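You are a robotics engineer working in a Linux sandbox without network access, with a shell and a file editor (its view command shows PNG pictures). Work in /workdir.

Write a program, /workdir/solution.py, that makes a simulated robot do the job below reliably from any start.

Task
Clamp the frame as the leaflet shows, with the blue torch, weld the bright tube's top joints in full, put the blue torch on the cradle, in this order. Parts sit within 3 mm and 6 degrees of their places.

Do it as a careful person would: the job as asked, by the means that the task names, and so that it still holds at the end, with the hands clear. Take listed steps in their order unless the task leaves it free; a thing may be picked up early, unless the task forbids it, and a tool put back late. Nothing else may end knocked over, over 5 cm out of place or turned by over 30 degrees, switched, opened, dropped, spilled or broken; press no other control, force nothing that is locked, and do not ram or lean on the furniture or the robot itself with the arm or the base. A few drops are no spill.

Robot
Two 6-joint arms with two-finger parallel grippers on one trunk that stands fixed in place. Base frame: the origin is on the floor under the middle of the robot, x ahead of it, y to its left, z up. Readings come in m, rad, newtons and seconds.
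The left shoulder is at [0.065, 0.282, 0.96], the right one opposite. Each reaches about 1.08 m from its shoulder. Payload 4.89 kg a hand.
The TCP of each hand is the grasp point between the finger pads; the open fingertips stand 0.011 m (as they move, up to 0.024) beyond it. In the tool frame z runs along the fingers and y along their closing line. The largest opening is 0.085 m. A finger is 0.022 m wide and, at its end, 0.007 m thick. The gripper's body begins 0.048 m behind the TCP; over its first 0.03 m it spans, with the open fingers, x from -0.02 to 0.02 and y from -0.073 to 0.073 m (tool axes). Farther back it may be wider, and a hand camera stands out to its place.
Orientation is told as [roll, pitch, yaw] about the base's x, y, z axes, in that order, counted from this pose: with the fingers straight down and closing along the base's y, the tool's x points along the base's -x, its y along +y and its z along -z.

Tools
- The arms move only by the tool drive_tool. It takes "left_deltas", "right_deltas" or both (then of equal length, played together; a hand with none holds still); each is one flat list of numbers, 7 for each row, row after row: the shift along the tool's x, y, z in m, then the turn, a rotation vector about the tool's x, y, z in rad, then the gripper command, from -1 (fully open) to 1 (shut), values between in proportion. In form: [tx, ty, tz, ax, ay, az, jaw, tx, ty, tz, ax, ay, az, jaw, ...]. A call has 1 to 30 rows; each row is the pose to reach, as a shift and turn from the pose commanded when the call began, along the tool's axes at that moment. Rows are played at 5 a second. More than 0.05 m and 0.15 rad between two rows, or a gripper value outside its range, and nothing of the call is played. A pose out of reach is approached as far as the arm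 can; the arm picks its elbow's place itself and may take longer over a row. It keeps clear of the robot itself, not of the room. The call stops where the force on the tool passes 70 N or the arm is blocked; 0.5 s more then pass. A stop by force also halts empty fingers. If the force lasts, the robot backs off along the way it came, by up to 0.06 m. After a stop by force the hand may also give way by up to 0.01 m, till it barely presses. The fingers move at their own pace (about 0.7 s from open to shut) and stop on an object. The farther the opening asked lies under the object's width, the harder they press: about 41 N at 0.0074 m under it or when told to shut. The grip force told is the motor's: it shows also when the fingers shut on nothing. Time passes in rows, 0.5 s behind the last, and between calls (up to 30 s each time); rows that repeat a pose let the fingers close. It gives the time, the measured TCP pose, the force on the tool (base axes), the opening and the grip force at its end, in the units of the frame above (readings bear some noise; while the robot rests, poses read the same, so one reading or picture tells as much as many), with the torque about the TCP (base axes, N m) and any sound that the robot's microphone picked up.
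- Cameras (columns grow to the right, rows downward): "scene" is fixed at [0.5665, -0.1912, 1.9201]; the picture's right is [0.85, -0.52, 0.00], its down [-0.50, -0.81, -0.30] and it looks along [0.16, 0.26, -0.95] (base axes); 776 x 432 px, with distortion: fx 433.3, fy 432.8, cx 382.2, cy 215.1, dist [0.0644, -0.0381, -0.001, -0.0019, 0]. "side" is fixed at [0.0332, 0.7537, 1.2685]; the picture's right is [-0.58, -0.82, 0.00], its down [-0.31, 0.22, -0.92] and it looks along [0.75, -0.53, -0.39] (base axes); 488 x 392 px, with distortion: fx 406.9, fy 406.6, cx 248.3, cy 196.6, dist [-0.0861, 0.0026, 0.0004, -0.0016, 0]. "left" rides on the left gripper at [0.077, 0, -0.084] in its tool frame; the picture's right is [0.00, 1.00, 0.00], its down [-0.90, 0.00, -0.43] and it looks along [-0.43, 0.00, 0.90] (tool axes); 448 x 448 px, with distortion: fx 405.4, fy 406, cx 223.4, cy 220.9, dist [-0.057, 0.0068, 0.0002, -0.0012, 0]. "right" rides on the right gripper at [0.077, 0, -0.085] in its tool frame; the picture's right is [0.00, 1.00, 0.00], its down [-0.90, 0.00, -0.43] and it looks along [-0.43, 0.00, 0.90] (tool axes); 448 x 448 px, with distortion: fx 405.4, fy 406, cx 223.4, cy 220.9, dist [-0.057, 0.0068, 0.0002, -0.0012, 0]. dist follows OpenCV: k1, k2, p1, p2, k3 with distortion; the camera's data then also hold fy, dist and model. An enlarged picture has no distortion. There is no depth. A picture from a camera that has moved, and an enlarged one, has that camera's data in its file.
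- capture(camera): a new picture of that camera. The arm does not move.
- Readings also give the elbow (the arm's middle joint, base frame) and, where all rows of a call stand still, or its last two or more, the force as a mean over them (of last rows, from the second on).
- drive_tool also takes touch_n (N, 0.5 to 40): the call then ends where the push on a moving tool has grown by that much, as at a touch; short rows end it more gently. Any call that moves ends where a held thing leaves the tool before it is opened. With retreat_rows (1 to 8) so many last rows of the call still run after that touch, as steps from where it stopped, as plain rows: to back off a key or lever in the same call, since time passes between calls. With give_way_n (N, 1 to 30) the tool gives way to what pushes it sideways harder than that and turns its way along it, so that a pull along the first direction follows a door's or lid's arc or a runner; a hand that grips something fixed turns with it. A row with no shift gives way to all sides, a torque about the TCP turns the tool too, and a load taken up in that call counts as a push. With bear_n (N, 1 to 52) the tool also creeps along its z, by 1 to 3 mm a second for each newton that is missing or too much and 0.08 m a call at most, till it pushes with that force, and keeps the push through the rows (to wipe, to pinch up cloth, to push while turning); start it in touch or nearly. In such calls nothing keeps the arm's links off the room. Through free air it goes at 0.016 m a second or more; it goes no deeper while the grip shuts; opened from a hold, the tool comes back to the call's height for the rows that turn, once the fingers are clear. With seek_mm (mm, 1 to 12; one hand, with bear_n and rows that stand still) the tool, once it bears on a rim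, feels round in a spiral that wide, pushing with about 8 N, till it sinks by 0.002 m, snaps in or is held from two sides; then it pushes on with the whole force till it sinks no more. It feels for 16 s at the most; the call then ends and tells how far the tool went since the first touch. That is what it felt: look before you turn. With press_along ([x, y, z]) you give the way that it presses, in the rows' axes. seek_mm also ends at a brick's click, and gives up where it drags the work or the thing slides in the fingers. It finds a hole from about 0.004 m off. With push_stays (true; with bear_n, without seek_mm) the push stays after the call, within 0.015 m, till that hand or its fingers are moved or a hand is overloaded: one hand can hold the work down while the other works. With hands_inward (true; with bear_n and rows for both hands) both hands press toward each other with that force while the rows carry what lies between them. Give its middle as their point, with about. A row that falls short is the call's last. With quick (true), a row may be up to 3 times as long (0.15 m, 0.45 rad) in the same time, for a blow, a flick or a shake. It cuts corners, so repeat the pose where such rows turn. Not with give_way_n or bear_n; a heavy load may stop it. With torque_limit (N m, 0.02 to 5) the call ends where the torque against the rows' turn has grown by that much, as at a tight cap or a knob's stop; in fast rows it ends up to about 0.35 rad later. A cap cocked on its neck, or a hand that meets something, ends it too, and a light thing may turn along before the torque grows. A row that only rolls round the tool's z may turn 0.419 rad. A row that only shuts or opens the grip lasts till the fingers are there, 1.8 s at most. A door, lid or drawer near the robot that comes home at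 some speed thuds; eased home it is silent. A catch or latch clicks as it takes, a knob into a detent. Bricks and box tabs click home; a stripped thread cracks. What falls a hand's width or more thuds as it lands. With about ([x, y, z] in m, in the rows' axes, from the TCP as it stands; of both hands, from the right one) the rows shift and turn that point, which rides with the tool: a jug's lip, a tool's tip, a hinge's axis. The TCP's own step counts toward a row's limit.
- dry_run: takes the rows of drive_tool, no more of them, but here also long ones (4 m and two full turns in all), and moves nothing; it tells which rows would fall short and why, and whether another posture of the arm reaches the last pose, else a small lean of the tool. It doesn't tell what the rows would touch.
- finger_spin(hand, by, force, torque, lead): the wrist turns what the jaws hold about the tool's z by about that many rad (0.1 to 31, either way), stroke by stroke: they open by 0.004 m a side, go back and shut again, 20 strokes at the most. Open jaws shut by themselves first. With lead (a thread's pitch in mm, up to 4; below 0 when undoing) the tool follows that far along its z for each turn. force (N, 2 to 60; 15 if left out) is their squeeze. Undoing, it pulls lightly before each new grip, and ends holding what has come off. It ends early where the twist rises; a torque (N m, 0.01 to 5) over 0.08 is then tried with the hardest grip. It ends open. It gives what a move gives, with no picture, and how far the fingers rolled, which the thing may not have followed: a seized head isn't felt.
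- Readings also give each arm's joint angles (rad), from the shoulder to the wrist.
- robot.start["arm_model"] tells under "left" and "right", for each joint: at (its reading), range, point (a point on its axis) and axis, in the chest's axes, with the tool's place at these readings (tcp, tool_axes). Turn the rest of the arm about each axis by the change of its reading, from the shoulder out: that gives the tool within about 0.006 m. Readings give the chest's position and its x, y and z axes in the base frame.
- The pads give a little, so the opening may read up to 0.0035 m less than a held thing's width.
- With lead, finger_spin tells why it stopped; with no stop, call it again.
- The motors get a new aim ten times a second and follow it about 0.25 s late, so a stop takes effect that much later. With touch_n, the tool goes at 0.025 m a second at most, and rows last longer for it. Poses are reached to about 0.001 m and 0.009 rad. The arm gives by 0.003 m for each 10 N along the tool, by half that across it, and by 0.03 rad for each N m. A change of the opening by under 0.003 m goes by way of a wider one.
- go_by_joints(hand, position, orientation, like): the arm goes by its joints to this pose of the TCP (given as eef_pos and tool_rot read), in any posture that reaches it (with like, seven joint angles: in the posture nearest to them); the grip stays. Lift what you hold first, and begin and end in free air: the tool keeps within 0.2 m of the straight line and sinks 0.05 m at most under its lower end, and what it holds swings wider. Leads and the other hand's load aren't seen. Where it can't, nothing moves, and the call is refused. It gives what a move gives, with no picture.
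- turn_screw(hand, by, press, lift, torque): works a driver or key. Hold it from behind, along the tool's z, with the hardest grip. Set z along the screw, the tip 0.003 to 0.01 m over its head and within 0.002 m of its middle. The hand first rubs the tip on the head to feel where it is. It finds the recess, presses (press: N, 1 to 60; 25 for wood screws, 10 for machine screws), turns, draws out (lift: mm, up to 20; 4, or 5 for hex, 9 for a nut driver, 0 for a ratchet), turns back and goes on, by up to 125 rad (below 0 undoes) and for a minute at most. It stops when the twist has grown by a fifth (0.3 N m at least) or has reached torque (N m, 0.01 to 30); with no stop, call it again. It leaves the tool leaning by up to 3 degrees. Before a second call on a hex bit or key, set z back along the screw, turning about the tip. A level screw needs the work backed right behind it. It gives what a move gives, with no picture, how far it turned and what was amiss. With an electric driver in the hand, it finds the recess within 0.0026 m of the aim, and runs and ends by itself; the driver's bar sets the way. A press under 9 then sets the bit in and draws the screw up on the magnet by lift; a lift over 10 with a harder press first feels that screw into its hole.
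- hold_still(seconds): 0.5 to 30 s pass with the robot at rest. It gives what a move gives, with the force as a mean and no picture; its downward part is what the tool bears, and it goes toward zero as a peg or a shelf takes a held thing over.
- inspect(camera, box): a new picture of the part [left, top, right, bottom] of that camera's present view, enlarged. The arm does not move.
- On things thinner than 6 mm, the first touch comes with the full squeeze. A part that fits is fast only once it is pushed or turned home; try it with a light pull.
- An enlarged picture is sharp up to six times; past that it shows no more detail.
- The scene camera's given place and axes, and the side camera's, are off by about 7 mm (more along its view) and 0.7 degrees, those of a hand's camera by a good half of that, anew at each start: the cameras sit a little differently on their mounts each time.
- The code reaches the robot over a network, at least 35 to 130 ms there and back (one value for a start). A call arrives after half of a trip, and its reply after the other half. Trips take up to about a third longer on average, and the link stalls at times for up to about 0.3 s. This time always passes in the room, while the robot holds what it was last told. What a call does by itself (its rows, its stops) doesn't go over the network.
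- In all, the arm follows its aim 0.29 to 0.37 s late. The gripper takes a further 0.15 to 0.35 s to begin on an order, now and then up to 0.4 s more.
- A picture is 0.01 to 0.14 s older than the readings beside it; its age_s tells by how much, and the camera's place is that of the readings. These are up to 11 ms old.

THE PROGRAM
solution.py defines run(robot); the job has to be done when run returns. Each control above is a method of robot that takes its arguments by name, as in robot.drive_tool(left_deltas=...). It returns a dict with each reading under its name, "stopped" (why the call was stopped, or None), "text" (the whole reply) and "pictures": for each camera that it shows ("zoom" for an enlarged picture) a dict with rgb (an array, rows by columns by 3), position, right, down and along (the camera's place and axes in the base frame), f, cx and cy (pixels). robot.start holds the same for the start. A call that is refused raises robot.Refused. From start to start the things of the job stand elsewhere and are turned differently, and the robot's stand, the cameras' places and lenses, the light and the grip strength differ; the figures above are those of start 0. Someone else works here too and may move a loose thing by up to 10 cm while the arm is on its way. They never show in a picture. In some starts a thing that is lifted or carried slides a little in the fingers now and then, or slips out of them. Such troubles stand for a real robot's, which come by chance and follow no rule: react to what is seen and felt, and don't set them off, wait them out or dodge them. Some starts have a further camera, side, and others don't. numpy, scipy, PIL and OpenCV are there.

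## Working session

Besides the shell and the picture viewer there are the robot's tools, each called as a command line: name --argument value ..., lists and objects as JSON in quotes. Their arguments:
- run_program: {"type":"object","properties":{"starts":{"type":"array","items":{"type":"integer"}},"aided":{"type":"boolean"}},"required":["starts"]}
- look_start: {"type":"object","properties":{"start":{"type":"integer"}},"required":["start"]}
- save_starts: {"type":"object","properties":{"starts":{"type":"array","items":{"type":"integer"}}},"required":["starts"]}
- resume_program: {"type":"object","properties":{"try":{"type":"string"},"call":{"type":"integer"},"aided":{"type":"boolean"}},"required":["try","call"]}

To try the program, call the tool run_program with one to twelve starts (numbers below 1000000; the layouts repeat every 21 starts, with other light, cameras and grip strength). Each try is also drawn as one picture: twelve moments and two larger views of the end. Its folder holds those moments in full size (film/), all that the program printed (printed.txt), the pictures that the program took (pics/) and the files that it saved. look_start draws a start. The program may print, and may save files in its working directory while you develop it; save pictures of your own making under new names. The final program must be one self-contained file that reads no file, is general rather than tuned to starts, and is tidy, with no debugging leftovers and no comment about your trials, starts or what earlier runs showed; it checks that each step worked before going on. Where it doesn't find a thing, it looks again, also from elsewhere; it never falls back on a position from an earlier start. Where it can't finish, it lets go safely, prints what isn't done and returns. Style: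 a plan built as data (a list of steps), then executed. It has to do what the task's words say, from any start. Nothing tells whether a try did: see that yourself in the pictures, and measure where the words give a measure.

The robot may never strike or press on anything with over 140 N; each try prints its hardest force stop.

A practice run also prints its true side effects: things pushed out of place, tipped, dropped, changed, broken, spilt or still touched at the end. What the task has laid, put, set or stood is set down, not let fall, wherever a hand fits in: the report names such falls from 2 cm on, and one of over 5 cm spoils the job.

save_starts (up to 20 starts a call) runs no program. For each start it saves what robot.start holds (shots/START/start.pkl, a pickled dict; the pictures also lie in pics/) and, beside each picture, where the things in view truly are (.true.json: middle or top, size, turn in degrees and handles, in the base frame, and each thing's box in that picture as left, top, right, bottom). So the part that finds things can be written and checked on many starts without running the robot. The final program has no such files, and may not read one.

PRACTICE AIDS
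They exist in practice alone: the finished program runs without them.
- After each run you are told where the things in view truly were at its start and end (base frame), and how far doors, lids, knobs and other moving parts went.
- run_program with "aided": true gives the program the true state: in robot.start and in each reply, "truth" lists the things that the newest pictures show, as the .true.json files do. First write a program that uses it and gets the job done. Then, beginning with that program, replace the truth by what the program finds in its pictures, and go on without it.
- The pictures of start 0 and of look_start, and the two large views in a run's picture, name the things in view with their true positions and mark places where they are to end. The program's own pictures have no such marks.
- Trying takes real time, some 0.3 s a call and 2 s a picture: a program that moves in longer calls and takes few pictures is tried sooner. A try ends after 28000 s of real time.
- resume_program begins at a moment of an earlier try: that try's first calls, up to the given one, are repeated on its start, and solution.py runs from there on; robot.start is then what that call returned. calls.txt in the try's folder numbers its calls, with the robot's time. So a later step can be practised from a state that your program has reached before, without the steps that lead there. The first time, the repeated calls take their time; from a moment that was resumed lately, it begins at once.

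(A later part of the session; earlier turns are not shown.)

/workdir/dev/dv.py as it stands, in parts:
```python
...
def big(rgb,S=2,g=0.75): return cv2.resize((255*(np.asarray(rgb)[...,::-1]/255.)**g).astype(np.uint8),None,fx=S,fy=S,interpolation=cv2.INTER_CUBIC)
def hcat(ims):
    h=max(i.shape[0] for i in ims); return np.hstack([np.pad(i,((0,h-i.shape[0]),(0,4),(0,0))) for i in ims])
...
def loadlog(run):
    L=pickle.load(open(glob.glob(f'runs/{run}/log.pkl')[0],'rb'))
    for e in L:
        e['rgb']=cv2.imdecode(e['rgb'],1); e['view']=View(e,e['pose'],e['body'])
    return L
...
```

run_program --starts '[86,87,88,89,90,91,92,93,94,95,96,97]'

```text
start 86: the program ran to its end; ended at 1015 s after 441 calls; force stops 0; side effects: none; picture: runs/038_start86/film.png
truly, at the start (base frame, m): yellow nest middle [0.683, 0.018, 0.754], turned 12.0 degrees; yellow nest middle [0.819, -0.346, 0.756], turned 41.0 degrees; yellow nest middle [0.909, -0.31, 0.756], turned -100.0 degrees; yellow nest middle [1.036, -0.203, 0.756], turned -64.0 degrees; dark beam middle [0.912, 0.247, 0.752], turned 167.0 degrees; dark beam middle [0.95, 0.322, 0.752], turned 1.0 degrees; bright tube middle [0.946, 0.421, 0.752], turned 0.0 degrees; blue torch middle [0.975, -0.409, 0.806], turned -90.0 degrees; cradle top [0.975, -0.42, 0.813], turned -90.0 degrees; right fixture clamp lever middle [0.867, -0.263, 0.833], turned to 60.0 degrees (shut 0.0, open 60.0); left fixture clamp arm middle [0.867, 0.068, 0.861], turned to 80.0 degrees (shut -2.0, open 82.0); left fixture clamp lever middle [0.867, 0.163, 0.833], turned to 60.0 degrees (shut 0.0, open 60.0); right fixture clamp arm middle [0.867, -0.168, 0.861], turned to 80.0 degrees (shut -2.0, open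 82.0); blue torch trigger middle [0.975, -0.39, 0.853], slid to -0.0 (shut 0.0, open 0.005)
truly, at the end (base frame, m): yellow nest middle [0.973, -0.125, 0.776], turned 90.0 degrees; yellow nest middle [0.973, 0.025, 0.776], turned 90.0 degrees; yellow nest middle [0.817, 0.025, 0.776], turned -90.0 degrees; yellow nest middle [0.817, -0.125, 0.776], turned -90.0 degrees; dark beam middle [0.896, -0.125, 0.79], turned 180.0 degrees; dark beam middle [0.894, 0.025, 0.79], turned 0.0 degrees; bright tube middle [0.92, -0.051, 0.79], turned 90.0 degrees; blue torch middle [0.976, -0.409, 0.806], turned -90.0 degrees; cradle top [0.975, -0.42, 0.813], turned -90.0 degrees
truly, parts that move: right fixture clamp lever turns from 0 (shut) to 60 (open) degrees: 60 at the start, -0 to 60 on the way, 0 at the end; left fixture clamp arm turns from -2 (shut) to 82 (open) degrees: 80 at the start, 0 to 80 on the way, 0 at the end; left fixture clamp lever turns from 0 (shut) to 60 (open) degrees: 60 at the start, -0 to 60 on the way, 0 at the end; right fixture clamp arm turns from -2 (shut) to 82 (open) degrees: 80 at the start, 0 to 80 on the way, 0 at the end; blue torch trigger slides from 0 (shut) to 5 (open) mm: -0 at the start, -0 to -0 on the way, -0 at the end; orange welder switch turns from 0 (shut) to 90 (open) degrees: 90 at the start, 90 to 90 on the way, 90 at the end; orange welder dial turns from -120 (shut) to 120 (open) degrees: -0 at the start, -0 to -0 on the way, -0 at the end
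seat the far left nest: the nest cannot be put in its place as it is held
== end   call 441 t 1015 real 1845

start 87: the program ran to its end; ended at 919 s after 383 calls; force stops 0; side effects: none; picture: runs/038_start87/film.png
truly, at the start (base frame, m): yellow nest middle [0.65, 0.198, 0.754], turned 61.0 degrees; yellow nest middle [0.634, -0.073, 0.754], turned 37.0 degrees; yellow nest middle [0.755, -0.37, 0.756], turned -172.0 degrees; yellow nest middle [0.846, -0.257, 0.756], turned -93.0 degrees; dark beam middle [0.884, 0.282, 0.752], turned 167.0 degrees; dark beam middle [0.84, 0.445, 0.752], turned -68.0 degrees; bright tube middle [0.734, 0.322, 0.752], turned 103.0 degrees; blue torch middle [0.925, -0.359, 0.806], turned -90.0 degrees; cradle top [0.925, -0.37, 0.813], turned -90.0 degrees; left fixture clamp arm middle [0.817, 0.118, 0.861], turned to 80.0 degrees (shut -2.0, open 82.0); right fixture clamp lever middle [0.817, -0.213, 0.833], turned to 60.0 degrees (shut 0.0, open 60.0); left fixture clamp lever middle [0.817, 0.213, 0.833], turned to 60.0 degrees (shut 0.0, open 60.0); blue torch trigger middle [0.925, -0.34, 0.853], slid to -0.0 (shut 0.0, open 0.005); right fixture clamp arm middle [0.817, -0.118, 0.861], turned to 80.0 degrees (shut -2.0, open 82.0)
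truly, at the end (base frame, m): yellow nest middle [0.767, -0.075, 0.776], turned -90.0 degrees; yellow nest middle [0.923, 0.075, 0.776], turned 90.0 degrees; yellow nest middle [0.768, 0.075, 0.776], turned -90.0 degrees; yellow nest middle [0.923, -0.075, 0.776], turned 90.0 degrees; dark beam middle [0.846, -0.075, 0.79], turned -180.0 degrees; dark beam middle [0.845, 0.076, 0.79], turned 180.0 degrees; bright tube middle [0.87, 0.001, 0.79], turned 89.0 degrees; blue torch middle [0.926, -0.357, 0.806], turned -90.0 degrees; cradle top [0.925, -0.37, 0.813], turned -90.0 degrees
truly, parts that move: left fixture clamp arm turns from -2 (shut) to 82 (open) degrees: 80 at the start, 0 to 80 on the way, 0 at the end; right fixture clamp lever turns from 0 (shut) to 60 (open) degrees: 60 at the start, -0 to 60 on the way, 0 at the end; left fixture clamp lever turns from 0 (shut) to 60 (open) degrees: 60 at the start, -0 to 60 on the way, 0 at the end; blue torch trigger slides from 0 (shut) to 5 (open) mm: -0 at the start, -0 to -0 on the way, -0 at the end; right fixture clamp arm turns from -2 (shut) to 82 (open) degrees: 80 at the start, 0 to 80 on the way, 0 at the end; orange welder switch turns from 0 (shut) to 90 (open) degrees: 90 at the start, 90 to 90 on the way, 90 at the end; orange welder dial turns from -120 (shut) to 120 (open) degrees: -0 at the start, -0 to -0 on the way, -0 at the end
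== end   call 383 t 919 real 1647

start 88: the program ran to its end; ended at 1331 s after 536 calls; force stops 0; side effects: none; picture: runs/038_start88/film.png
truly, at the start (base frame, m): yellow nest middle [0.676, 0.082, 0.757], turned 0.0 degrees; yellow nest middle [1.022, -0.085, 0.756], turned -18.0 degrees; yellow nest middle [0.631, -0.165, 0.754], turned -162.0 degrees; yellow nest middle [0.719, -0.39, 0.756], turned 72.0 degrees; dark beam middle [1.038, 0.201, 0.752], turned 94.0 degrees; dark beam middle [0.831, 0.142, 0.752], turned -180.0 degrees; bright tube middle [0.69, 0.192, 0.752], turned -172.0 degrees; blue torch middle [0.925, -0.409, 0.806], turned -90.0 degrees; cradle top [0.925, -0.42, 0.813], turned -90.0 degrees; left fixture clamp arm middle [0.817, 0.068, 0.861], turned to 80.0 degrees (shut -2.0, open 82.0); left fixture clamp lever middle [0.817, 0.163, 0.833], turned to 60.0 degrees (shut 0.0, open 60.0); right fixture clamp lever middle [0.817, -0.263, 0.833], turned to 60.0 degrees (shut 0.0, open 60.0); right fixture clamp arm middle [0.817, -0.168, 0.861], turned to 80.0 degrees (shut -2.0, open 82.0)
truly, at the end (base frame, m): yellow nest middle [0.767, -0.125, 0.776], turned -90.0 degrees; yellow nest middle [0.767, 0.025, 0.776], turned -90.0 degrees; yellow nest middle [0.923, -0.125, 0.776], turned 90.0 degrees; yellow nest middle [0.923, 0.025, 0.776], turned 90.0 degrees; dark beam middle [0.845, 0.025, 0.79], turned -180.0 degrees; dark beam middle [0.845, -0.125, 0.79], turned 0.0 degrees; bright tube middle [0.87, -0.051, 0.79], turned -90.0 degrees; blue torch middle [0.926, -0.409, 0.806], turned -90.0 degrees; cradle top [0.925, -0.42, 0.813], turned -90.0 degrees
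truly, parts that move: left fixture clamp arm turns from -2 (shut) to 82 (open) degrees: 80 at the start, 0 to 80 on the way, 0 at the end; left fixture clamp lever turns from 0 (shut) to 60 (open) degrees: 60 at the start, -0 to 60 on the way, 0 at the end; right fixture clamp lever turns from 0 (shut) to 60 (open) degrees: 60 at the start, -0 to 60 on the way, 0 at the end; right fixture clamp arm turns from -2 (shut) to 82 (open) degrees: 80 at the start, 0 to 80 on the way, 0 at the end; blue torch trigger slides from 0 (shut) to 5 (open) mm: -0 at the start, -0 to -0 on the way, -0 at the end; orange welder switch turns from 0 (shut) to 90 (open) degrees: 90 at the start, 90 to 90 on the way, 90 at the end; orange welder dial turns from -120 (shut) to 120 (open) degrees: -0 at the start, -0 to -0 on the way, -0 at the end
seat the far left nest: stopped in row 14 (left hand): the held thing left the tool; the commanded pose is now the measured one
seat the near left nest: the nest cannot be put in its place as it is held
== end   call 536 t 1331 real 2345

start 89: the program ran to its end; ended at 837 s after 356 calls; force stops 0; side effects: none; picture: runs/038_start89/film.png
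truly, at the start (base frame, m): yellow nest middle [0.738, 0.28, 0.756], turned 155.0 degrees; yellow nest middle [0.807, 0.339, 0.756], turned -7.0 degrees; yellow nest middle [0.77, -0.17, 0.756], turned -124.0 degrees; yellow nest middle [0.78, -0.369, 0.756], turned -174.0 degrees; dark beam middle [0.847, 0.41, 0.752], turned -177.0 degrees; dark beam middle [0.954, 0.264, 0.752], turned -23.0 degrees; bright tube middle [0.99, 0.514, 0.752], turned 23.0 degrees; blue torch middle [0.925, -0.309, 0.806], turned -90.0 degrees; cradle top [0.925, -0.32, 0.813], turned -90.0 degrees; right fixture clamp lever middle [0.817, -0.163, 0.833], turned to 60.0 degrees (shut 0.0, open 60.0); right fixture clamp arm middle [0.817, -0.068, 0.861], turned to 80.0 degrees (shut -2.0, open 82.0); blue torch trigger middle [0.925, -0.29, 0.853], slid to -0.0 (shut 0.0, open 0.005); left fixture clamp lever middle [0.817, 0.263, 0.833], turned to 60.0 degrees (shut 0.0, open 60.0); left fixture clamp arm middle [0.817, 0.168, 0.861], turned to 80.0 degrees (shut -2.0, open 82.0)
truly, at the end (base frame, m): yellow nest middle [0.923, 0.125, 0.776], turned 90.0 degrees; yellow nest middle [0.767, -0.025, 0.776], turned -90.0 degrees; yellow nest middle [0.767, 0.125, 0.776], turned -90.0 degrees; yellow nest middle [0.923, -0.025, 0.776], turned 90.0 degrees; dark beam middle [0.844, 0.126, 0.79], turned 180.0 degrees; dark beam middle [0.846, -0.025, 0.79], turned 0.0 degrees; bright tube middle [0.87, 0.05, 0.79], turned -90.0 degrees; blue torch middle [0.926, -0.309, 0.806], turned -90.0 degrees; cradle top [0.925, -0.32, 0.813], turned -90.0 degrees
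truly, parts that move: right fixture clamp lever turns from 0 (shut) to 60 (open) degrees: 60 at the start, -0 to 60 on the way, 0 at the end; right fixture clamp arm turns from -2 (shut) to 82 (open) degrees: 80 at the start, 0 to 80 on the way, 0 at the end; blue torch trigger slides from 0 (shut) to 5 (open) mm: -0 at the start, -0 to -0 on the way, -0 at the end; left fixture clamp lever turns from 0 (shut) to 60 (open) degrees: 60 at the start, -0 to 60 on the way, 0 at the end; left fixture clamp arm turns from -2 (shut) to 82 (open) degrees: 80 at the start, 0 to 80 on the way, 0 at the end; orange welder switch turns from 0 (shut) to 90 (open) degrees: 90 at the start, 90 to 90 on the way, 90 at the end; orange welder dial turns from -120 (shut) to 120 (open) degrees: -0 at the start, -0 to -0 on the way, -0 at the end
seat the far left nest: the nest has moved
== end   call 356 t 837 real 1568

start 90: the program ran to its end; ended at 912 s after 401 calls; force stops 0; side effects: none; picture: runs/038_start90/film.png
truly, at the start (base frame, m): yellow nest middle [0.877, 0.407, 0.756], turned 106.0 degrees; yellow nest middle [0.791, 0.303, 0.756], turned -134.0 degrees; yellow nest middle [0.781, -0.186, 0.756], turned 6.0 degrees; yellow nest middle [0.832, -0.111, 0.756], turned 95.0 degrees; dark beam middle [0.915, 0.58, 0.752], turned -171.0 degrees; dark beam middle [0.79, 0.486, 0.752], turned 163.0 degrees; bright tube middle [0.745, 0.409, 0.752], turned 5.0 degrees; blue torch middle [0.925, -0.259, 0.806], turned -90.0 degrees; cradle top [0.925, -0.27, 0.813], turned -90.0 degrees; right fixture clamp lever middle [0.817, -0.113, 0.833], turned to 60.0 degrees (shut 0.0, open 60.0); right fixture clamp arm middle [0.817, -0.018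, 0.861], turned to 80.0 degrees (shut -2.0, open 82.0); left fixture clamp arm middle [0.817, 0.218, 0.861], turned to 80.0 degrees (shut -2.0, open 82.0); left fixture clamp lever middle [0.817, 0.313, 0.833], turned to 60.0 degrees (shut 0.0, open 60.0); blue torch trigger middle [0.925, -0.24, 0.853], slid to -0.0 (shut 0.0, open 0.005)
truly, at the end (base frame, m): yellow nest middle [0.923, 0.175, 0.776], turned 90.0 degrees; yellow nest middle [0.767, 0.025, 0.776], turned -90.0 degrees; yellow nest middle [0.767, 0.175, 0.776], turned -90.0 degrees; yellow nest middle [0.923, 0.025, 0.776], turned 90.0 degrees; dark beam middle [0.846, 0.175, 0.79], turned 180.0 degrees; dark beam middle [0.846, 0.025, 0.79], turned 180.0 degrees; bright tube middle [0.871, 0.1, 0.79], turned -90.0 degrees; blue torch middle [0.926, -0.258, 0.806], turned -90.0 degrees; cradle top [0.925, -0.27, 0.813], turned -90.0 degrees
truly, parts that move: right fixture clamp lever turns from 0 (shut) to 60 (open) degrees: 60 at the start, -0 to 60 on the way, 0 at the end; right fixture clamp arm turns from -2 (shut) to 82 (open) degrees: 80 at the start, 0 to 80 on the way, 0 at the end; left fixture clamp arm turns from -2 (shut) to 82 (open) degrees: 80 at the start, 0 to 80 on the way, 0 at the end; left fixture clamp lever turns from 0 (shut) to 60 (open) degrees: 60 at the start, -0 to 60 on the way, 0 at the end; blue torch trigger slides from 0 (shut) to 5 (open) mm: -0 at the start, -0 to -0 on the way, -0 at the end; orange welder switch turns from 0 (shut) to 90 (open) degrees: 90 at the start, 90 to 90 on the way, 90 at the end; orange welder dial turns from -120 (shut) to 120 (open) degrees: -0 at the start, -0 to -0 on the way, -0 at the end
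seat the far right nest: the nest has moved
== end   call 401 t 912 real 1727

start 91: the program ran to its end; ended at 864 s after 360 calls; force stops 0; side effects: none; picture: runs/038_start91/film.png
truly, at the start (base frame, m): yellow nest middle [0.68, 0.191, 0.757], turned -3.0 degrees; yellow nest middle [0.753, -0.205, 0.756], turned 70.0 degrees; yellow nest middle [0.846, -0.263, 0.756], turned 6.0 degrees; yellow nest middle [0.732, -0.297, 0.756], turned 61.0 degrees; dark beam middle [0.934, 0.477, 0.752], turned 34.0 degrees; dark beam middle [0.84, 0.277, 0.752], turned -108.0 degrees; bright tube middle [0.697, 0.319, 0.752], turned -83.0 degrees; blue torch middle [0.925, -0.359, 0.806], turned -90.0 degrees; cradle top [0.925, -0.37, 0.813], turned -90.0 degrees; left fixture clamp lever middle [0.817, 0.213, 0.833], turned to 60.0 degrees (shut 0.0, open 60.0); right fixture clamp lever middle [0.817, -0.213, 0.833], turned to 60.0 degrees (shut 0.0, open 60.0); left fixture clamp arm middle [0.817, 0.118, 0.861], turned to 80.0 degrees (shut -2.0, open 82.0); right fixture clamp arm middle [0.817, -0.118, 0.861], turned to 80.0 degrees (shut -2.0, open 82.0); blue torch trigger middle [0.925, -0.34, 0.853], slid to -0.0 (shut 0.0, open 0.005)
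truly, at the end (base frame, m): yellow nest middle [0.923, 0.075, 0.776], turned 90.0 degrees; yellow nest middle [0.767, -0.075, 0.776], turned -90.0 degrees; yellow nest middle [0.767, 0.075, 0.776], turned -90.0 degrees; yellow nest middle [0.923, -0.075, 0.776], turned 90.0 degrees; dark beam middle [0.846, 0.075, 0.79], turned 0.0 degrees; dark beam middle [0.845, -0.074, 0.79], turned 0.0 degrees; bright tube middle [0.87, 0.0, 0.79], turned -90.0 degrees; blue torch middle [0.925, -0.358, 0.806], turned -90.0 degrees; cradle top [0.925, -0.37, 0.813], turned -90.0 degrees
truly, parts that move: left fixture clamp lever turns from 0 (shut) to 60 (open) degrees: 60 at the start, -0 to 60 on the way, 0 at the end; right fixture clamp lever turns from 0 (shut) to 60 (open) degrees: 60 at the start, -0 to 60 on the way, 0 at the end; left fixture clamp arm turns from -2 (shut) to 82 (open) degrees: 80 at the start, 0 to 80 on the way, 0 at the end; right fixture clamp arm turns from -2 (shut) to 82 (open) degrees: 80 at the start, 0 to 80 on the way, 0 at the end; blue torch trigger slides from 0 (shut) to 5 (open) mm: -0 at the start, -0 to -0 on the way, -0 at the end; orange welder switch turns from 0 (shut) to 90 (open) degrees: 90 at the start, 90 to 90 on the way, 90 at the end; orange welder dial turns from -120 (shut) to 120 (open) degrees: -0 at the start, -0 to -0 on the way, -0 at the end
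seat the far right nest: the nest has moved
== end   call 360 t 864 real 1612

start 92: the program ran to its end; ended at 824 s after 364 calls; force stops 0; side effects: none; picture: runs/038_start92/film.png
truly, at the start (base frame, m): yellow nest middle [0.895, 0.311, 0.756], turned -116.0 degrees; yellow nest middle [0.632, 0.117, 0.756], turned 7.0 degrees; yellow nest middle [0.705, -0.261, 0.756], turned -126.0 degrees; yellow nest middle [0.789, -0.359, 0.756], turned -6.0 degrees; dark beam middle [0.737, 0.354, 0.752], turned -175.0 degrees; dark beam middle [0.844, 0.465, 0.752], turned 143.0 degrees; bright tube middle [0.753, 0.252, 0.752], turned -178.0 degrees; blue torch middle [0.925, -0.309, 0.806], turned -90.0 degrees; cradle top [0.925, -0.32, 0.813], turned -90.0 degrees; left fixture clamp arm middle [0.817, 0.168, 0.861], turned to 80.0 degrees (shut -2.0, open 82.0); left fixture clamp lever middle [0.817, 0.263, 0.833], turned to 60.0 degrees (shut 0.0, open 60.0); right fixture clamp arm middle [0.817, -0.068, 0.861], turned to 80.0 degrees (shut -2.0, open 82.0); right fixture clamp lever middle [0.817, -0.163, 0.833], turned to 60.0 degrees (shut 0.0, open 60.0); blue torch trigger middle [0.925, -0.29, 0.853], slid to -0.0 (shut 0.0, open 0.005)
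truly, at the end (base frame, m): yellow nest middle [0.923, 0.125, 0.776], turned 90.0 degrees; yellow nest middle [0.767, 0.125, 0.776], turned -90.0 degrees; yellow nest middle [0.922, -0.025, 0.776], turned 90.0 degrees; yellow nest middle [0.767, -0.025, 0.776], turned -90.0 degrees; dark beam middle [0.845, -0.025, 0.79], turned -180.0 degrees; dark beam middle [0.845, 0.125, 0.79], turned -180.0 degrees; bright tube middle [0.87, 0.051, 0.79], turned 90.0 degrees; blue torch middle [0.925, -0.307, 0.806], turned -90.0 degrees; cradle top [0.925, -0.32, 0.813], turned -90.0 degrees
truly, parts that move: left fixture clamp arm turns from -2 (shut) to 82 (open) degrees: 80 at the start, 0 to 80 on the way, 0 at the end; left fixture clamp lever turns from 0 (shut) to 60 (open) degrees: 60 at the start, -0 to 60 on the way, 0 at the end; right fixture clamp arm turns from -2 (shut) to 82 (open) degrees: 80 at the start, 0 to 80 on the way, 0 at the end; right fixture clamp lever turns from 0 (shut) to 60 (open) degrees: 60 at the start, -0 to 60 on the way, 0 at the end; blue torch trigger slides from 0 (shut) to 5 (open) mm: -0 at the start, -0 to -0 on the way, -0 at the end; orange welder switch turns from 0 (shut) to 90 (open) degrees: 90 at the start, 90 to 90 on the way, 90 at the end; orange welder dial turns from -120 (shut) to 120 (open) degrees: -0 at the start, -0 to -0 on the way, -0 at the end
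== end   call 364 t 824 real 1573

start 93: the program ran to its end; ended at 945 s after 406 calls; force stops 0; side effects: none; picture: runs/038_start93/film.png
truly, at the start (base frame, m): yellow nest middle [0.676, 0.232, 0.757], turned 0.0 degrees; yellow nest middle [0.676, 0.142, 0.757], turned 0.0 degrees; yellow nest middle [0.656, -0.232, 0.756], turned -108.0 degrees; yellow nest middle [0.835, -0.19, 0.756], turned 104.0 degrees; dark beam middle [0.905, 0.372, 0.752], turned -156.0 degrees; dark beam middle [0.762, 0.513, 0.752], turned 97.0 degrees; bright tube middle [0.72, 0.337, 0.752], turned -159.0 degrees; blue torch middle [0.925, -0.259, 0.806], turned -90.0 degrees; cradle top [0.925, -0.27, 0.813], turned -90.0 degrees; left fixture clamp arm middle [0.817, 0.218, 0.861], turned to 80.0 degrees (shut -2.0, open 82.0); right fixture clamp lever middle [0.817, -0.113, 0.833], turned to 60.0 degrees (shut 0.0, open 60.0); right fixture clamp arm middle [0.817, -0.018, 0.861], turned to 80.0 degrees (shut -2.0, open 82.0); left fixture clamp lever middle [0.817, 0.313, 0.833], turned to 60.0 degrees (shut 0.0, open 60.0)
truly, at the end (base frame, m): yellow nest middle [0.767, 0.175, 0.776], turned -90.0 degrees; yellow nest middle [0.923, 0.175, 0.776], turned 90.0 degrees; yellow nest middle [0.923, 0.025, 0.776], turned 90.0 degrees; yellow nest middle [0.768, 0.025, 0.776], turned -90.0 degrees; dark beam middle [0.846, 0.024, 0.79], turned -180.0 degrees; dark beam middle [0.845, 0.175, 0.79], turned 0.0 degrees; bright tube middle [0.87, 0.1, 0.79], turned -90.0 degrees; blue torch middle [0.924, -0.259, 0.806], turned -90.0 degrees; cradle top [0.925, -0.27, 0.813], turned -90.0 degrees
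truly, parts that move: left fixture clamp arm turns from -2 (shut) to 82 (open) degrees: 80 at the start, 0 to 80 on the way, 0 at the end; right fixture clamp lever turns from 0 (shut) to 60 (open) degrees: 60 at the start, -0 to 60 on the way, 0 at the end; right fixture clamp arm turns from -2 (shut) to 82 (open) degrees: 80 at the start, 0 to 80 on the way, 0 at the end; left fixture clamp lever turns from 0 (shut) to 60 (open) degrees: 60 at the start, -0 to 60 on the way, 0 at the end; blue torch trigger slides from 0 (shut) to 5 (open) mm: -0 at the start, -0 to -0 on the way, -0 at the end; orange welder switch turns from 0 (shut) to 90 (open) degrees: 90 at the start, 90 to 90 on the way, 90 at the end; orange welder dial turns from -120 (shut) to 120 (open) degrees: -0 at the start, -0 to -0 on the way, -0 at the end
== end   call 406 t 945 real 1693

start 94: the program ran to its end; ended at 872 s after 367 calls; force stops 0; side effects: none; picture: runs/038_start94/film.png
truly, at the start (base frame, m): yellow nest middle [0.712, 0.259, 0.754], turned 1.0 degrees; yellow nest middle [0.992, 0.233, 0.756], turned -170.0 degrees; yellow nest middle [0.899, 0.349, 0.756], turned -11.0 degrees; yellow nest middle [0.787, -0.17, 0.756], turned 156.0 degrees; dark beam middle [0.982, 0.533, 0.752], turned 162.0 degrees; dark beam middle [0.974, 0.425, 0.752], turned -9.0 degrees; bright tube middle [0.761, 0.387, 0.752], turned 9.0 degrees; blue torch middle [0.925, -0.259, 0.806], turned -90.0 degrees; cradle top [0.925, -0.27, 0.813], turned -90.0 degrees; right fixture clamp lever middle [0.817, -0.113, 0.833], turned to 60.0 degrees (shut 0.0, open 60.0); right fixture clamp arm middle [0.817, -0.018, 0.861], turned to 80.0 degrees (shut -2.0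, open 82.0); left fixture clamp arm middle [0.817, 0.218, 0.861], turned to 80.0 degrees (shut -2.0, open 82.0); left fixture clamp lever middle [0.817, 0.313, 0.833], turned to 60.0 degrees (shut 0.0, open 60.0); blue torch trigger middle [0.925, -0.24, 0.853], slid to -0.0 (shut 0.0, open 0.005)
truly, at the end (base frame, m): yellow nest middle [0.767, 0.175, 0.776], turned -91.0 degrees; yellow nest middle [0.768, 0.025, 0.776], turned -90.0 degrees; yellow nest middle [0.923, 0.175, 0.776], turned 90.0 degrees; yellow nest middle [0.923, 0.025, 0.776], turned 90.0 degrees; dark beam middle [0.845, 0.175, 0.79], turned -1.0 degrees; dark beam middle [0.846, 0.025, 0.79], turned -180.0 degrees; bright tube middle [0.87, 0.1, 0.79], turned -90.0 degrees; blue torch middle [0.925, -0.259, 0.806], turned -90.0 degrees; cradle top [0.925, -0.27, 0.813], turned -90.0 degrees
truly, parts that move: right fixture clamp lever turns from 0 (shut) to 60 (open) degrees: 60 at the start, -0 to 60 on the way, 0 at the end; right fixture clamp arm turns from -2 (shut) to 82 (open) degrees: 80 at the start, 0 to 80 on the way, 0 at the end; left fixture clamp arm turns from -2 (shut) to 82 (open) degrees: 80 at the start, 0 to 80 on the way, 0 at the end; left fixture clamp lever turns from 0 (shut) to 60 (open) degrees: 60 at the start, -0 to 60 on the way, 0 at the end; blue torch trigger slides from 0 (shut) to 5 (open) mm: -0 at the start, -0 to -0 on the way, -0 at the end; orange welder switch turns from 0 (shut) to 90 (open) degrees: 90 at the start, 90 to 90 on the way, 90 at the end; orange welder dial turns from -120 (shut) to 120 (open) degrees: -0 at the start, -0 to -0 on the way, -0 at the end
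seat the near left nest: the nest cannot be put in its place as it is held
== end   call 367 t 872 real 1627

start 95: the program ran to its end; ended at 1423 s after 576 calls; force stops 0; side effects: none; picture: runs/038_start95/film.png
truly, at the start (base frame, m): yellow nest middle [0.684, 0.209, 0.754], turned 115.0 degrees; yellow nest middle [0.799, 0.237, 0.756], turned 10.0 degrees; yellow nest middle [0.635, -0.296, 0.756], turned -1.0 degrees; yellow nest middle [0.85, -0.245, 0.756], turned 175.0 degrees; dark beam middle [0.95, 0.241, 0.752], turned -169.0 degrees; dark beam middle [0.956, 0.325, 0.752], turned 10.0 degrees; bright tube middle [0.765, 0.432, 0.752], turned -121.0 degrees; blue torch middle [0.925, -0.359, 0.806], turned -90.0 degrees; cradle top [0.925, -0.37, 0.813], turned -90.0 degrees; left fixture clamp arm middle [0.817, 0.118, 0.861], turned to 80.0 degrees (shut -2.0, open 82.0); left fixture clamp lever middle [0.817, 0.213, 0.833], turned to 60.0 degrees (shut 0.0, open 60.0); right fixture clamp lever middle [0.817, -0.213, 0.833], turned to 60.0 degrees (shut 0.0, open 60.0); right fixture clamp arm middle [0.817, -0.118, 0.861], turned to 80.0 degrees (shut -2.0, open 82.0)
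truly, at the end (base frame, m): yellow nest middle [0.923, 0.075, 0.776], turned 90.0 degrees; yellow nest middle [0.767, 0.075, 0.776], turned -90.0 degrees; yellow nest middle [0.768, -0.075, 0.776], turned -90.0 degrees; yellow nest middle [0.923, -0.075, 0.776], turned 90.0 degrees; dark beam middle [0.846, -0.076, 0.79], turned 0.0 degrees; dark beam middle [0.845, 0.076, 0.79], turned 180.0 degrees; bright tube middle [0.87, 0.0, 0.79], turned -90.0 degrees; blue torch middle [0.925, -0.359, 0.806], turned -90.0 degrees; cradle top [0.925, -0.37, 0.813], turned -90.0 degrees
truly, parts that move: left fixture clamp arm turns from -2 (shut) to 82 (open) degrees: 80 at the start, 0 to 80 on the way, 0 at the end; left fixture clamp lever turns from 0 (shut) to 60 (open) degrees: 60 at the start, -0 to 60 on the way, 0 at the end; right fixture clamp lever turns from 0 (shut) to 60 (open) degrees: 60 at the start, -0 to 60 on the way, 0 at the end; right fixture clamp arm turns from -2 (shut) to 82 (open) degrees: 80 at the start, 0 to 80 on the way, 0 at the end; blue torch trigger slides from 0 (shut) to 5 (open) mm: -0 at the start, -0 to 1 on the way, -0 at the end; orange welder switch turns from 0 (shut) to 90 (open) degrees: 90 at the start, 90 to 90 on the way, 90 at the end; orange welder dial turns from -120 (shut) to 120 (open) degrees: -0 at the start, -0 to -0 on the way, -0 at the end
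seat the far left nest: stopped in row 15 (left hand): the held thing left the tool; the commanded pose is now the measured one
seat the far right nest: the fingers did not close well on the nest
seat the far right nest: the nest cannot be put in its place as it is held
seat the near left nest: stopped in row 7 (left hand): the held thing left the tool; the commanded pose is now the measured one
seat the near left nest: the nest does not come up
seat the near left nest: stopped in row 4 (right hand): the held thing left the tool; the commanded pose is now the measured one
Not done: a sound weld; part of this joint looks dull brown
== end   call 576 t 1423 real 2463

start 96: the program ran to its end; ended at 933 s after 394 calls; force stops 0; side effects: none; picture: runs/038_start96/film.png
truly, at the start (base frame, m): yellow nest middle [0.654, 0.344, 0.756], turned 108.0 degrees; yellow nest middle [0.634, -0.051, 0.754], turned 35.0 degrees; yellow nest middle [0.75, -0.242, 0.756], turned -101.0 degrees; yellow nest middle [0.812, -0.361, 0.756], turned -152.0 degrees; dark beam middle [0.906, 0.192, 0.752], turned 174.0 degrees; dark beam middle [0.955, 0.458, 0.752], turned 74.0 degrees; bright tube middle [0.741, 0.234, 0.752], turned 54.0 degrees; blue torch middle [0.925, -0.359, 0.806], turned -90.0 degrees; cradle top [0.925, -0.37, 0.813], turned -90.0 degrees; left fixture clamp arm middle [0.817, 0.118, 0.861], turned to 80.0 degrees (shut -2.0, open 82.0); left fixture clamp lever middle [0.817, 0.213, 0.833], turned to 60.0 degrees (shut 0.0, open 60.0); right fixture clamp lever middle [0.817, -0.213, 0.833], turned to 60.0 degrees (shut 0.0, open 60.0); right fixture clamp arm middle [0.817, -0.118, 0.861], turned to 80.0 degrees (shut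 -2.0, open 82.0)
truly, at the end (base frame, m): yellow nest middle [0.767, -0.075, 0.776], turned -90.0 degrees; yellow nest middle [0.923, 0.075, 0.776], turned 90.0 degrees; yellow nest middle [0.767, 0.075, 0.776], turned -90.0 degrees; yellow nest middle [0.923, -0.075, 0.776], turned 90.0 degrees; dark beam middle [0.845, 0.075, 0.79], turned 0.0 degrees; dark beam middle [0.846, -0.076, 0.79], turned 0.0 degrees; bright tube middle [0.87, -0.001, 0.79], turned -90.0 degrees; blue torch middle [0.925, -0.36, 0.806], turned -90.0 degrees; cradle top [0.925, -0.37, 0.813], turned -90.0 degrees
truly, parts that move: left fixture clamp arm turns from -2 (shut) to 82 (open) degrees: 80 at the start, 0 to 80 on the way, 0 at the end; left fixture clamp lever turns from 0 (shut) to 60 (open) degrees: 60 at the start, -0 to 60 on the way, 0 at the end; right fixture clamp lever turns from 0 (shut) to 60 (open) degrees: 60 at the start, -0 to 60 on the way, 0 at the end; right fixture clamp arm turns from -2 (shut) to 82 (open) degrees: 80 at the start, 0 to 80 on the way, 0 at the end; blue torch trigger slides from 0 (shut) to 5 (open) mm: -0 at the start, -0 to 0.1 on the way, -0 at the end; orange welder switch turns from 0 (shut) to 90 (open) degrees: 90 at the start, 90 to 90 on the way, 90 at the end; orange welder dial turns from -120 (shut) to 120 (open) degrees: -0 at the start, -0 to -0 on the way, -0 at the end
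lay the left beam in its nests: the fingers did not close well on the beam
== end   call 394 t 933 real 1707

start 97: the program ran to its end; ended at 999 s after 418 calls; force stops 0; side effects: none; picture: runs/038_start97/film.png
truly, at the start (base frame, m): yellow nest middle [0.643, 0.198, 0.754], turned -56.0 degrees; yellow nest middle [0.749, -0.25, 0.756], turned -143.0 degrees; yellow nest middle [0.854, -0.231, 0.756], turned 49.0 degrees; yellow nest middle [0.714, -0.379, 0.756], turned -123.0 degrees; dark beam middle [0.9, 0.282, 0.752], turned -151.0 degrees; dark beam middle [0.894, 0.429, 0.752], turned 22.0 degrees; bright tube middle [0.743, 0.338, 0.752], turned -88.0 degrees; blue torch middle [0.925, -0.359, 0.806], turned -90.0 degrees; cradle top [0.925, -0.37, 0.813], turned -90.0 degrees; left fixture clamp arm middle [0.817, 0.118, 0.861], turned to 80.0 degrees (shut -2.0, open 82.0); left fixture clamp lever middle [0.817, 0.213, 0.833], turned to 60.0 degrees (shut 0.0, open 60.0); right fixture clamp lever middle [0.817, -0.213, 0.833], turned to 60.0 degrees (shut 0.0, open 60.0); right fixture clamp arm middle [0.817, -0.118, 0.861], turned to 80.0 degrees (shut -2.0, open 82.0); blue torch trigger middle [0.925, -0.34, 0.853], slid to -0.0 (shut 0.0, open 0.005)
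truly, at the end (base frame, m): yellow nest middle [0.767, -0.075, 0.776], turned -90.0 degrees; yellow nest middle [0.923, -0.075, 0.776], turned 90.0 degrees; yellow nest middle [0.768, 0.075, 0.776], turned -90.0 degrees; yellow nest middle [0.923, 0.075, 0.776], turned 90.0 degrees; dark beam middle [0.845, -0.075, 0.79], turned 0.0 degrees; dark beam middle [0.846, 0.076, 0.79], turned 0.0 degrees; bright tube middle [0.871, 0.0, 0.79], turned -90.0 degrees; blue torch middle [0.926, -0.358, 0.806], turned -91.0 degrees; cradle top [0.925, -0.37, 0.813], turned -90.0 degrees
truly, parts that move: left fixture clamp arm turns from -2 (shut) to 82 (open) degrees: 80 at the start, 0 to 80 on the way, 0 at the end; left fixture clamp lever turns from 0 (shut) to 60 (open) degrees: 60 at the start, -0 to 60 on the way, 0 at the end; right fixture clamp lever turns from 0 (shut) to 60 (open) degrees: 60 at the start, -0 to 60 on the way, 0 at the end; right fixture clamp arm turns from -2 (shut) to 82 (open) degrees: 80 at the start, 0 to 80 on the way, 0 at the end; blue torch trigger slides from 0 (shut) to 5 (open) mm: -0 at the start, -0 to 0.4 on the way, -0 at the end; orange welder switch turns from 0 (shut) to 90 (open) degrees: 90 at the start, 90 to 90 on the way, 90 at the end; orange welder dial turns from -120 (shut) to 120 (open) degrees: -0 at the start, -0 to -0 on the way, -0 at the end
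== end   call 418 t 999 real 1771
```

```bash
cd /workdir && timeout 500 python3 dev/t_beads.py 038; grep -n "bead\|passed\|slid\|start \|joints\|nozzle\|^weld\|Not\|== 1[2-5]\|\[drive\|off aim" runs/038_start95/trace.txt | sed -n '/== 12/,$p' | cut -c1-260; grep -c "  bead" runs/038_*/trace.txt
```

```text
277:== 12 take the torch   call 492 view 165 t 1212 real 2063
282:== 13 weld the left joint   call 506 view 171 t 1262 real 2141
284:  nozzle 2 0.73 [-0.1   0.38 -0.14  0.06  0.25  0.09]
285:  slid [-0.09  0.11  0.03  0.08  0.   -0.07]
286:  start [-0.79  0.56 -0.85  0.14  0.28 -0.15] [ 0.    0.    0.    5.24 -6.82 74.87] [0.  1.2 1.7]
287:   [drive_tool t=1300.9] heard: click, click
288:  passed 2 177
289:  bead 1 ([], np.False_) 178
290:== 14 weld the right joint   call 529 view 179 t 1314 real 2256
292:  nozzle 2 0.63 [-0.68 -0.58 -0.19 -0.44  0.31  0.21]
293:  slid [-1.29 -0.5  -0.72 -0.06  0.45 -0.15]
294:  start [-0.34  1.26 -0.63  0.25 -0.02  0.16] [ 0.    0.    0.    6.28 -6.28 89.84] [-0.8 -0.2  0. ]
295:   [drive_tool t=1357.4] heard: click, click
296:  passed 4 185
297:   off aim left [ 2.07 -6.17  1.78  0.14  0.1   0.1 ] [-0.52  0.55  0.08 -0.    0.01 -0.05] [ 0.5 -0.1  0. ] 41.9 1370.4
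298:  bead -1 ([], np.True_) 186
299:Not done: a sound weld; part of this joint looks dull brown
300:== 15 lay the torch on its cradle   call 553 view 187 t 1370 real 2377
runs/038_start86/trace.txt:2
runs/038_start87/trace.txt:2
runs/038_start88/trace.txt:2
runs/038_start89/trace.txt:2
runs/038_start90/trace.txt:2
runs/038_start91/trace.txt:2
runs/038_start92/trace.txt:2
runs/038_start93/trace.txt:2
runs/038_start94/trace.txt:2
runs/038_start95/trace.txt:2
runs/038_start96/trace.txt:2
runs/038_start97/trace.txt:2
```

View /workdir/m1.png

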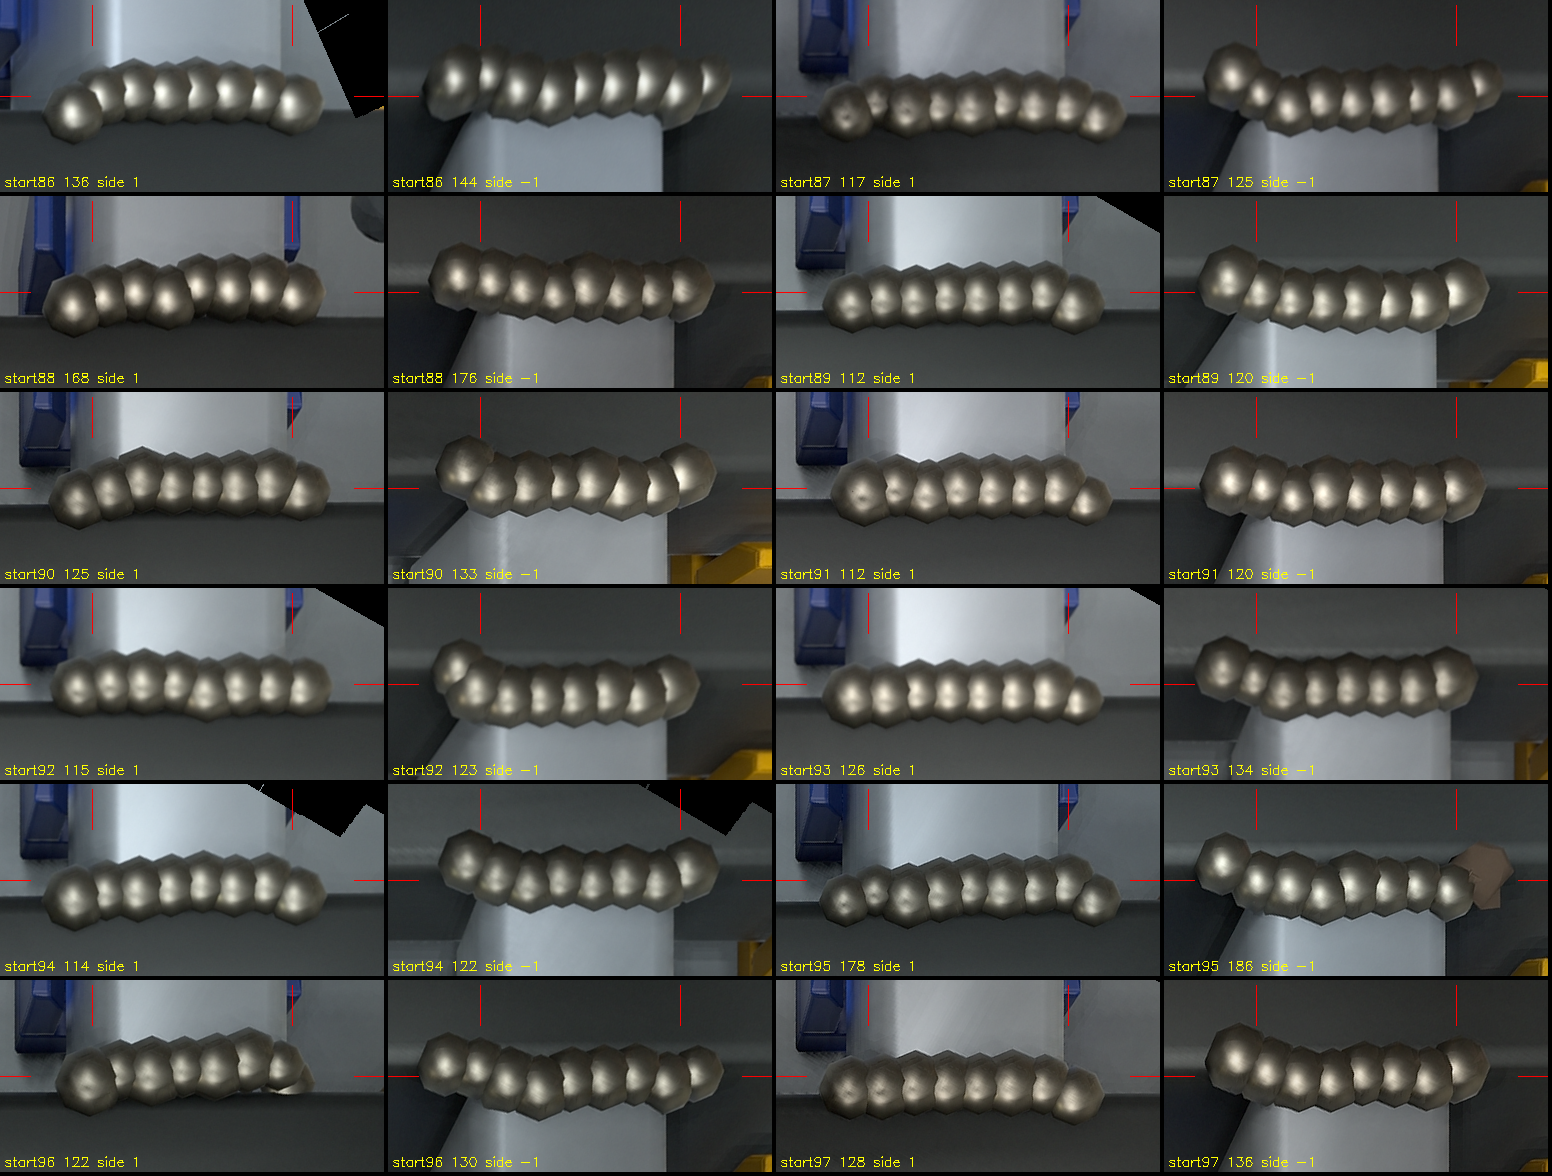

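```bash
cd /workdir && cat > dev/t_w.py <<'EOF'
exec(open('dev/dv.py').read())
L=loadlog('038_start95'); ims=[big(L[n]['rgb'],1.5) for n in (185,186)]
cv2.imwrite('m1.png',hcat(ims))
EOF
timeout 200 python3 dev/t_w.py; grep -n "" runs/038_start95/calls.txt | sed -n '540,552p' | cut -c1-400; ls runs/038_start95/film | head -20; ls runs | head -80 | tr '\n' ' '
```

```text
540:540 1338.5 s drive_tool
541:541 1339.9 s drive_tool
542:542 1344.7 s drive_tool
543:543 1346.7 s drive_tool
544:544 1348.6 s drive_tool
545:545 1348.7 s inspect
546:546 1350.7 s drive_tool
547:547 1357.4 s drive_tool
548:548 1357.6 s inspect
549:549 1359.2 s drive_tool
550:550 1363.8 s drive_tool
551:551 1365.4 s drive_tool
552:552 1370.4 s drive_tool
00_0s.png
01_50s.png
02_95s.png
03_160s.png
04_232s.png
05_342s.png
06_430s.png
07_620s.png
08_864s.png
09_1122s.png
10_1249s.png
11_1423s.png
001_start0 003_start3 004_start9 005_start9 006_start9 007_start9 008_start9 009_start0 009_start2 009_start4 009_start6 010_start0 010_start1 011_start0 011_start1 011_start3 011_start9 012_start0 012_start1 012_start2 012_start3 012_start4 012_start9 013_start9 014_start0 015_start0 016_start0 017_start0 018_start0 019_start0 020_start0 021_start0 022_start1 022_start2 022_start3 022_start4 022_start5 022_start6 023_start4 024_start2 025_start21 025_start22 025_start23 025_start24 025_start25 025_start26 025_start27 025_start28 025_start29 025_start30 025_start4 025_start44 026_start10 026_start11 026_start12 026_start13 026_start14 026_start15 026_start16 026_start17 026_start18 026_start19 026_start20 028_start20 029_start20 030_start20 031_start20 032_start63 032_start64 032_start65 032_start66 032_start67 032_start68 032_start69 032_start70 032_start71 032_start73 032_start82 032_start83 033_start63 
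```

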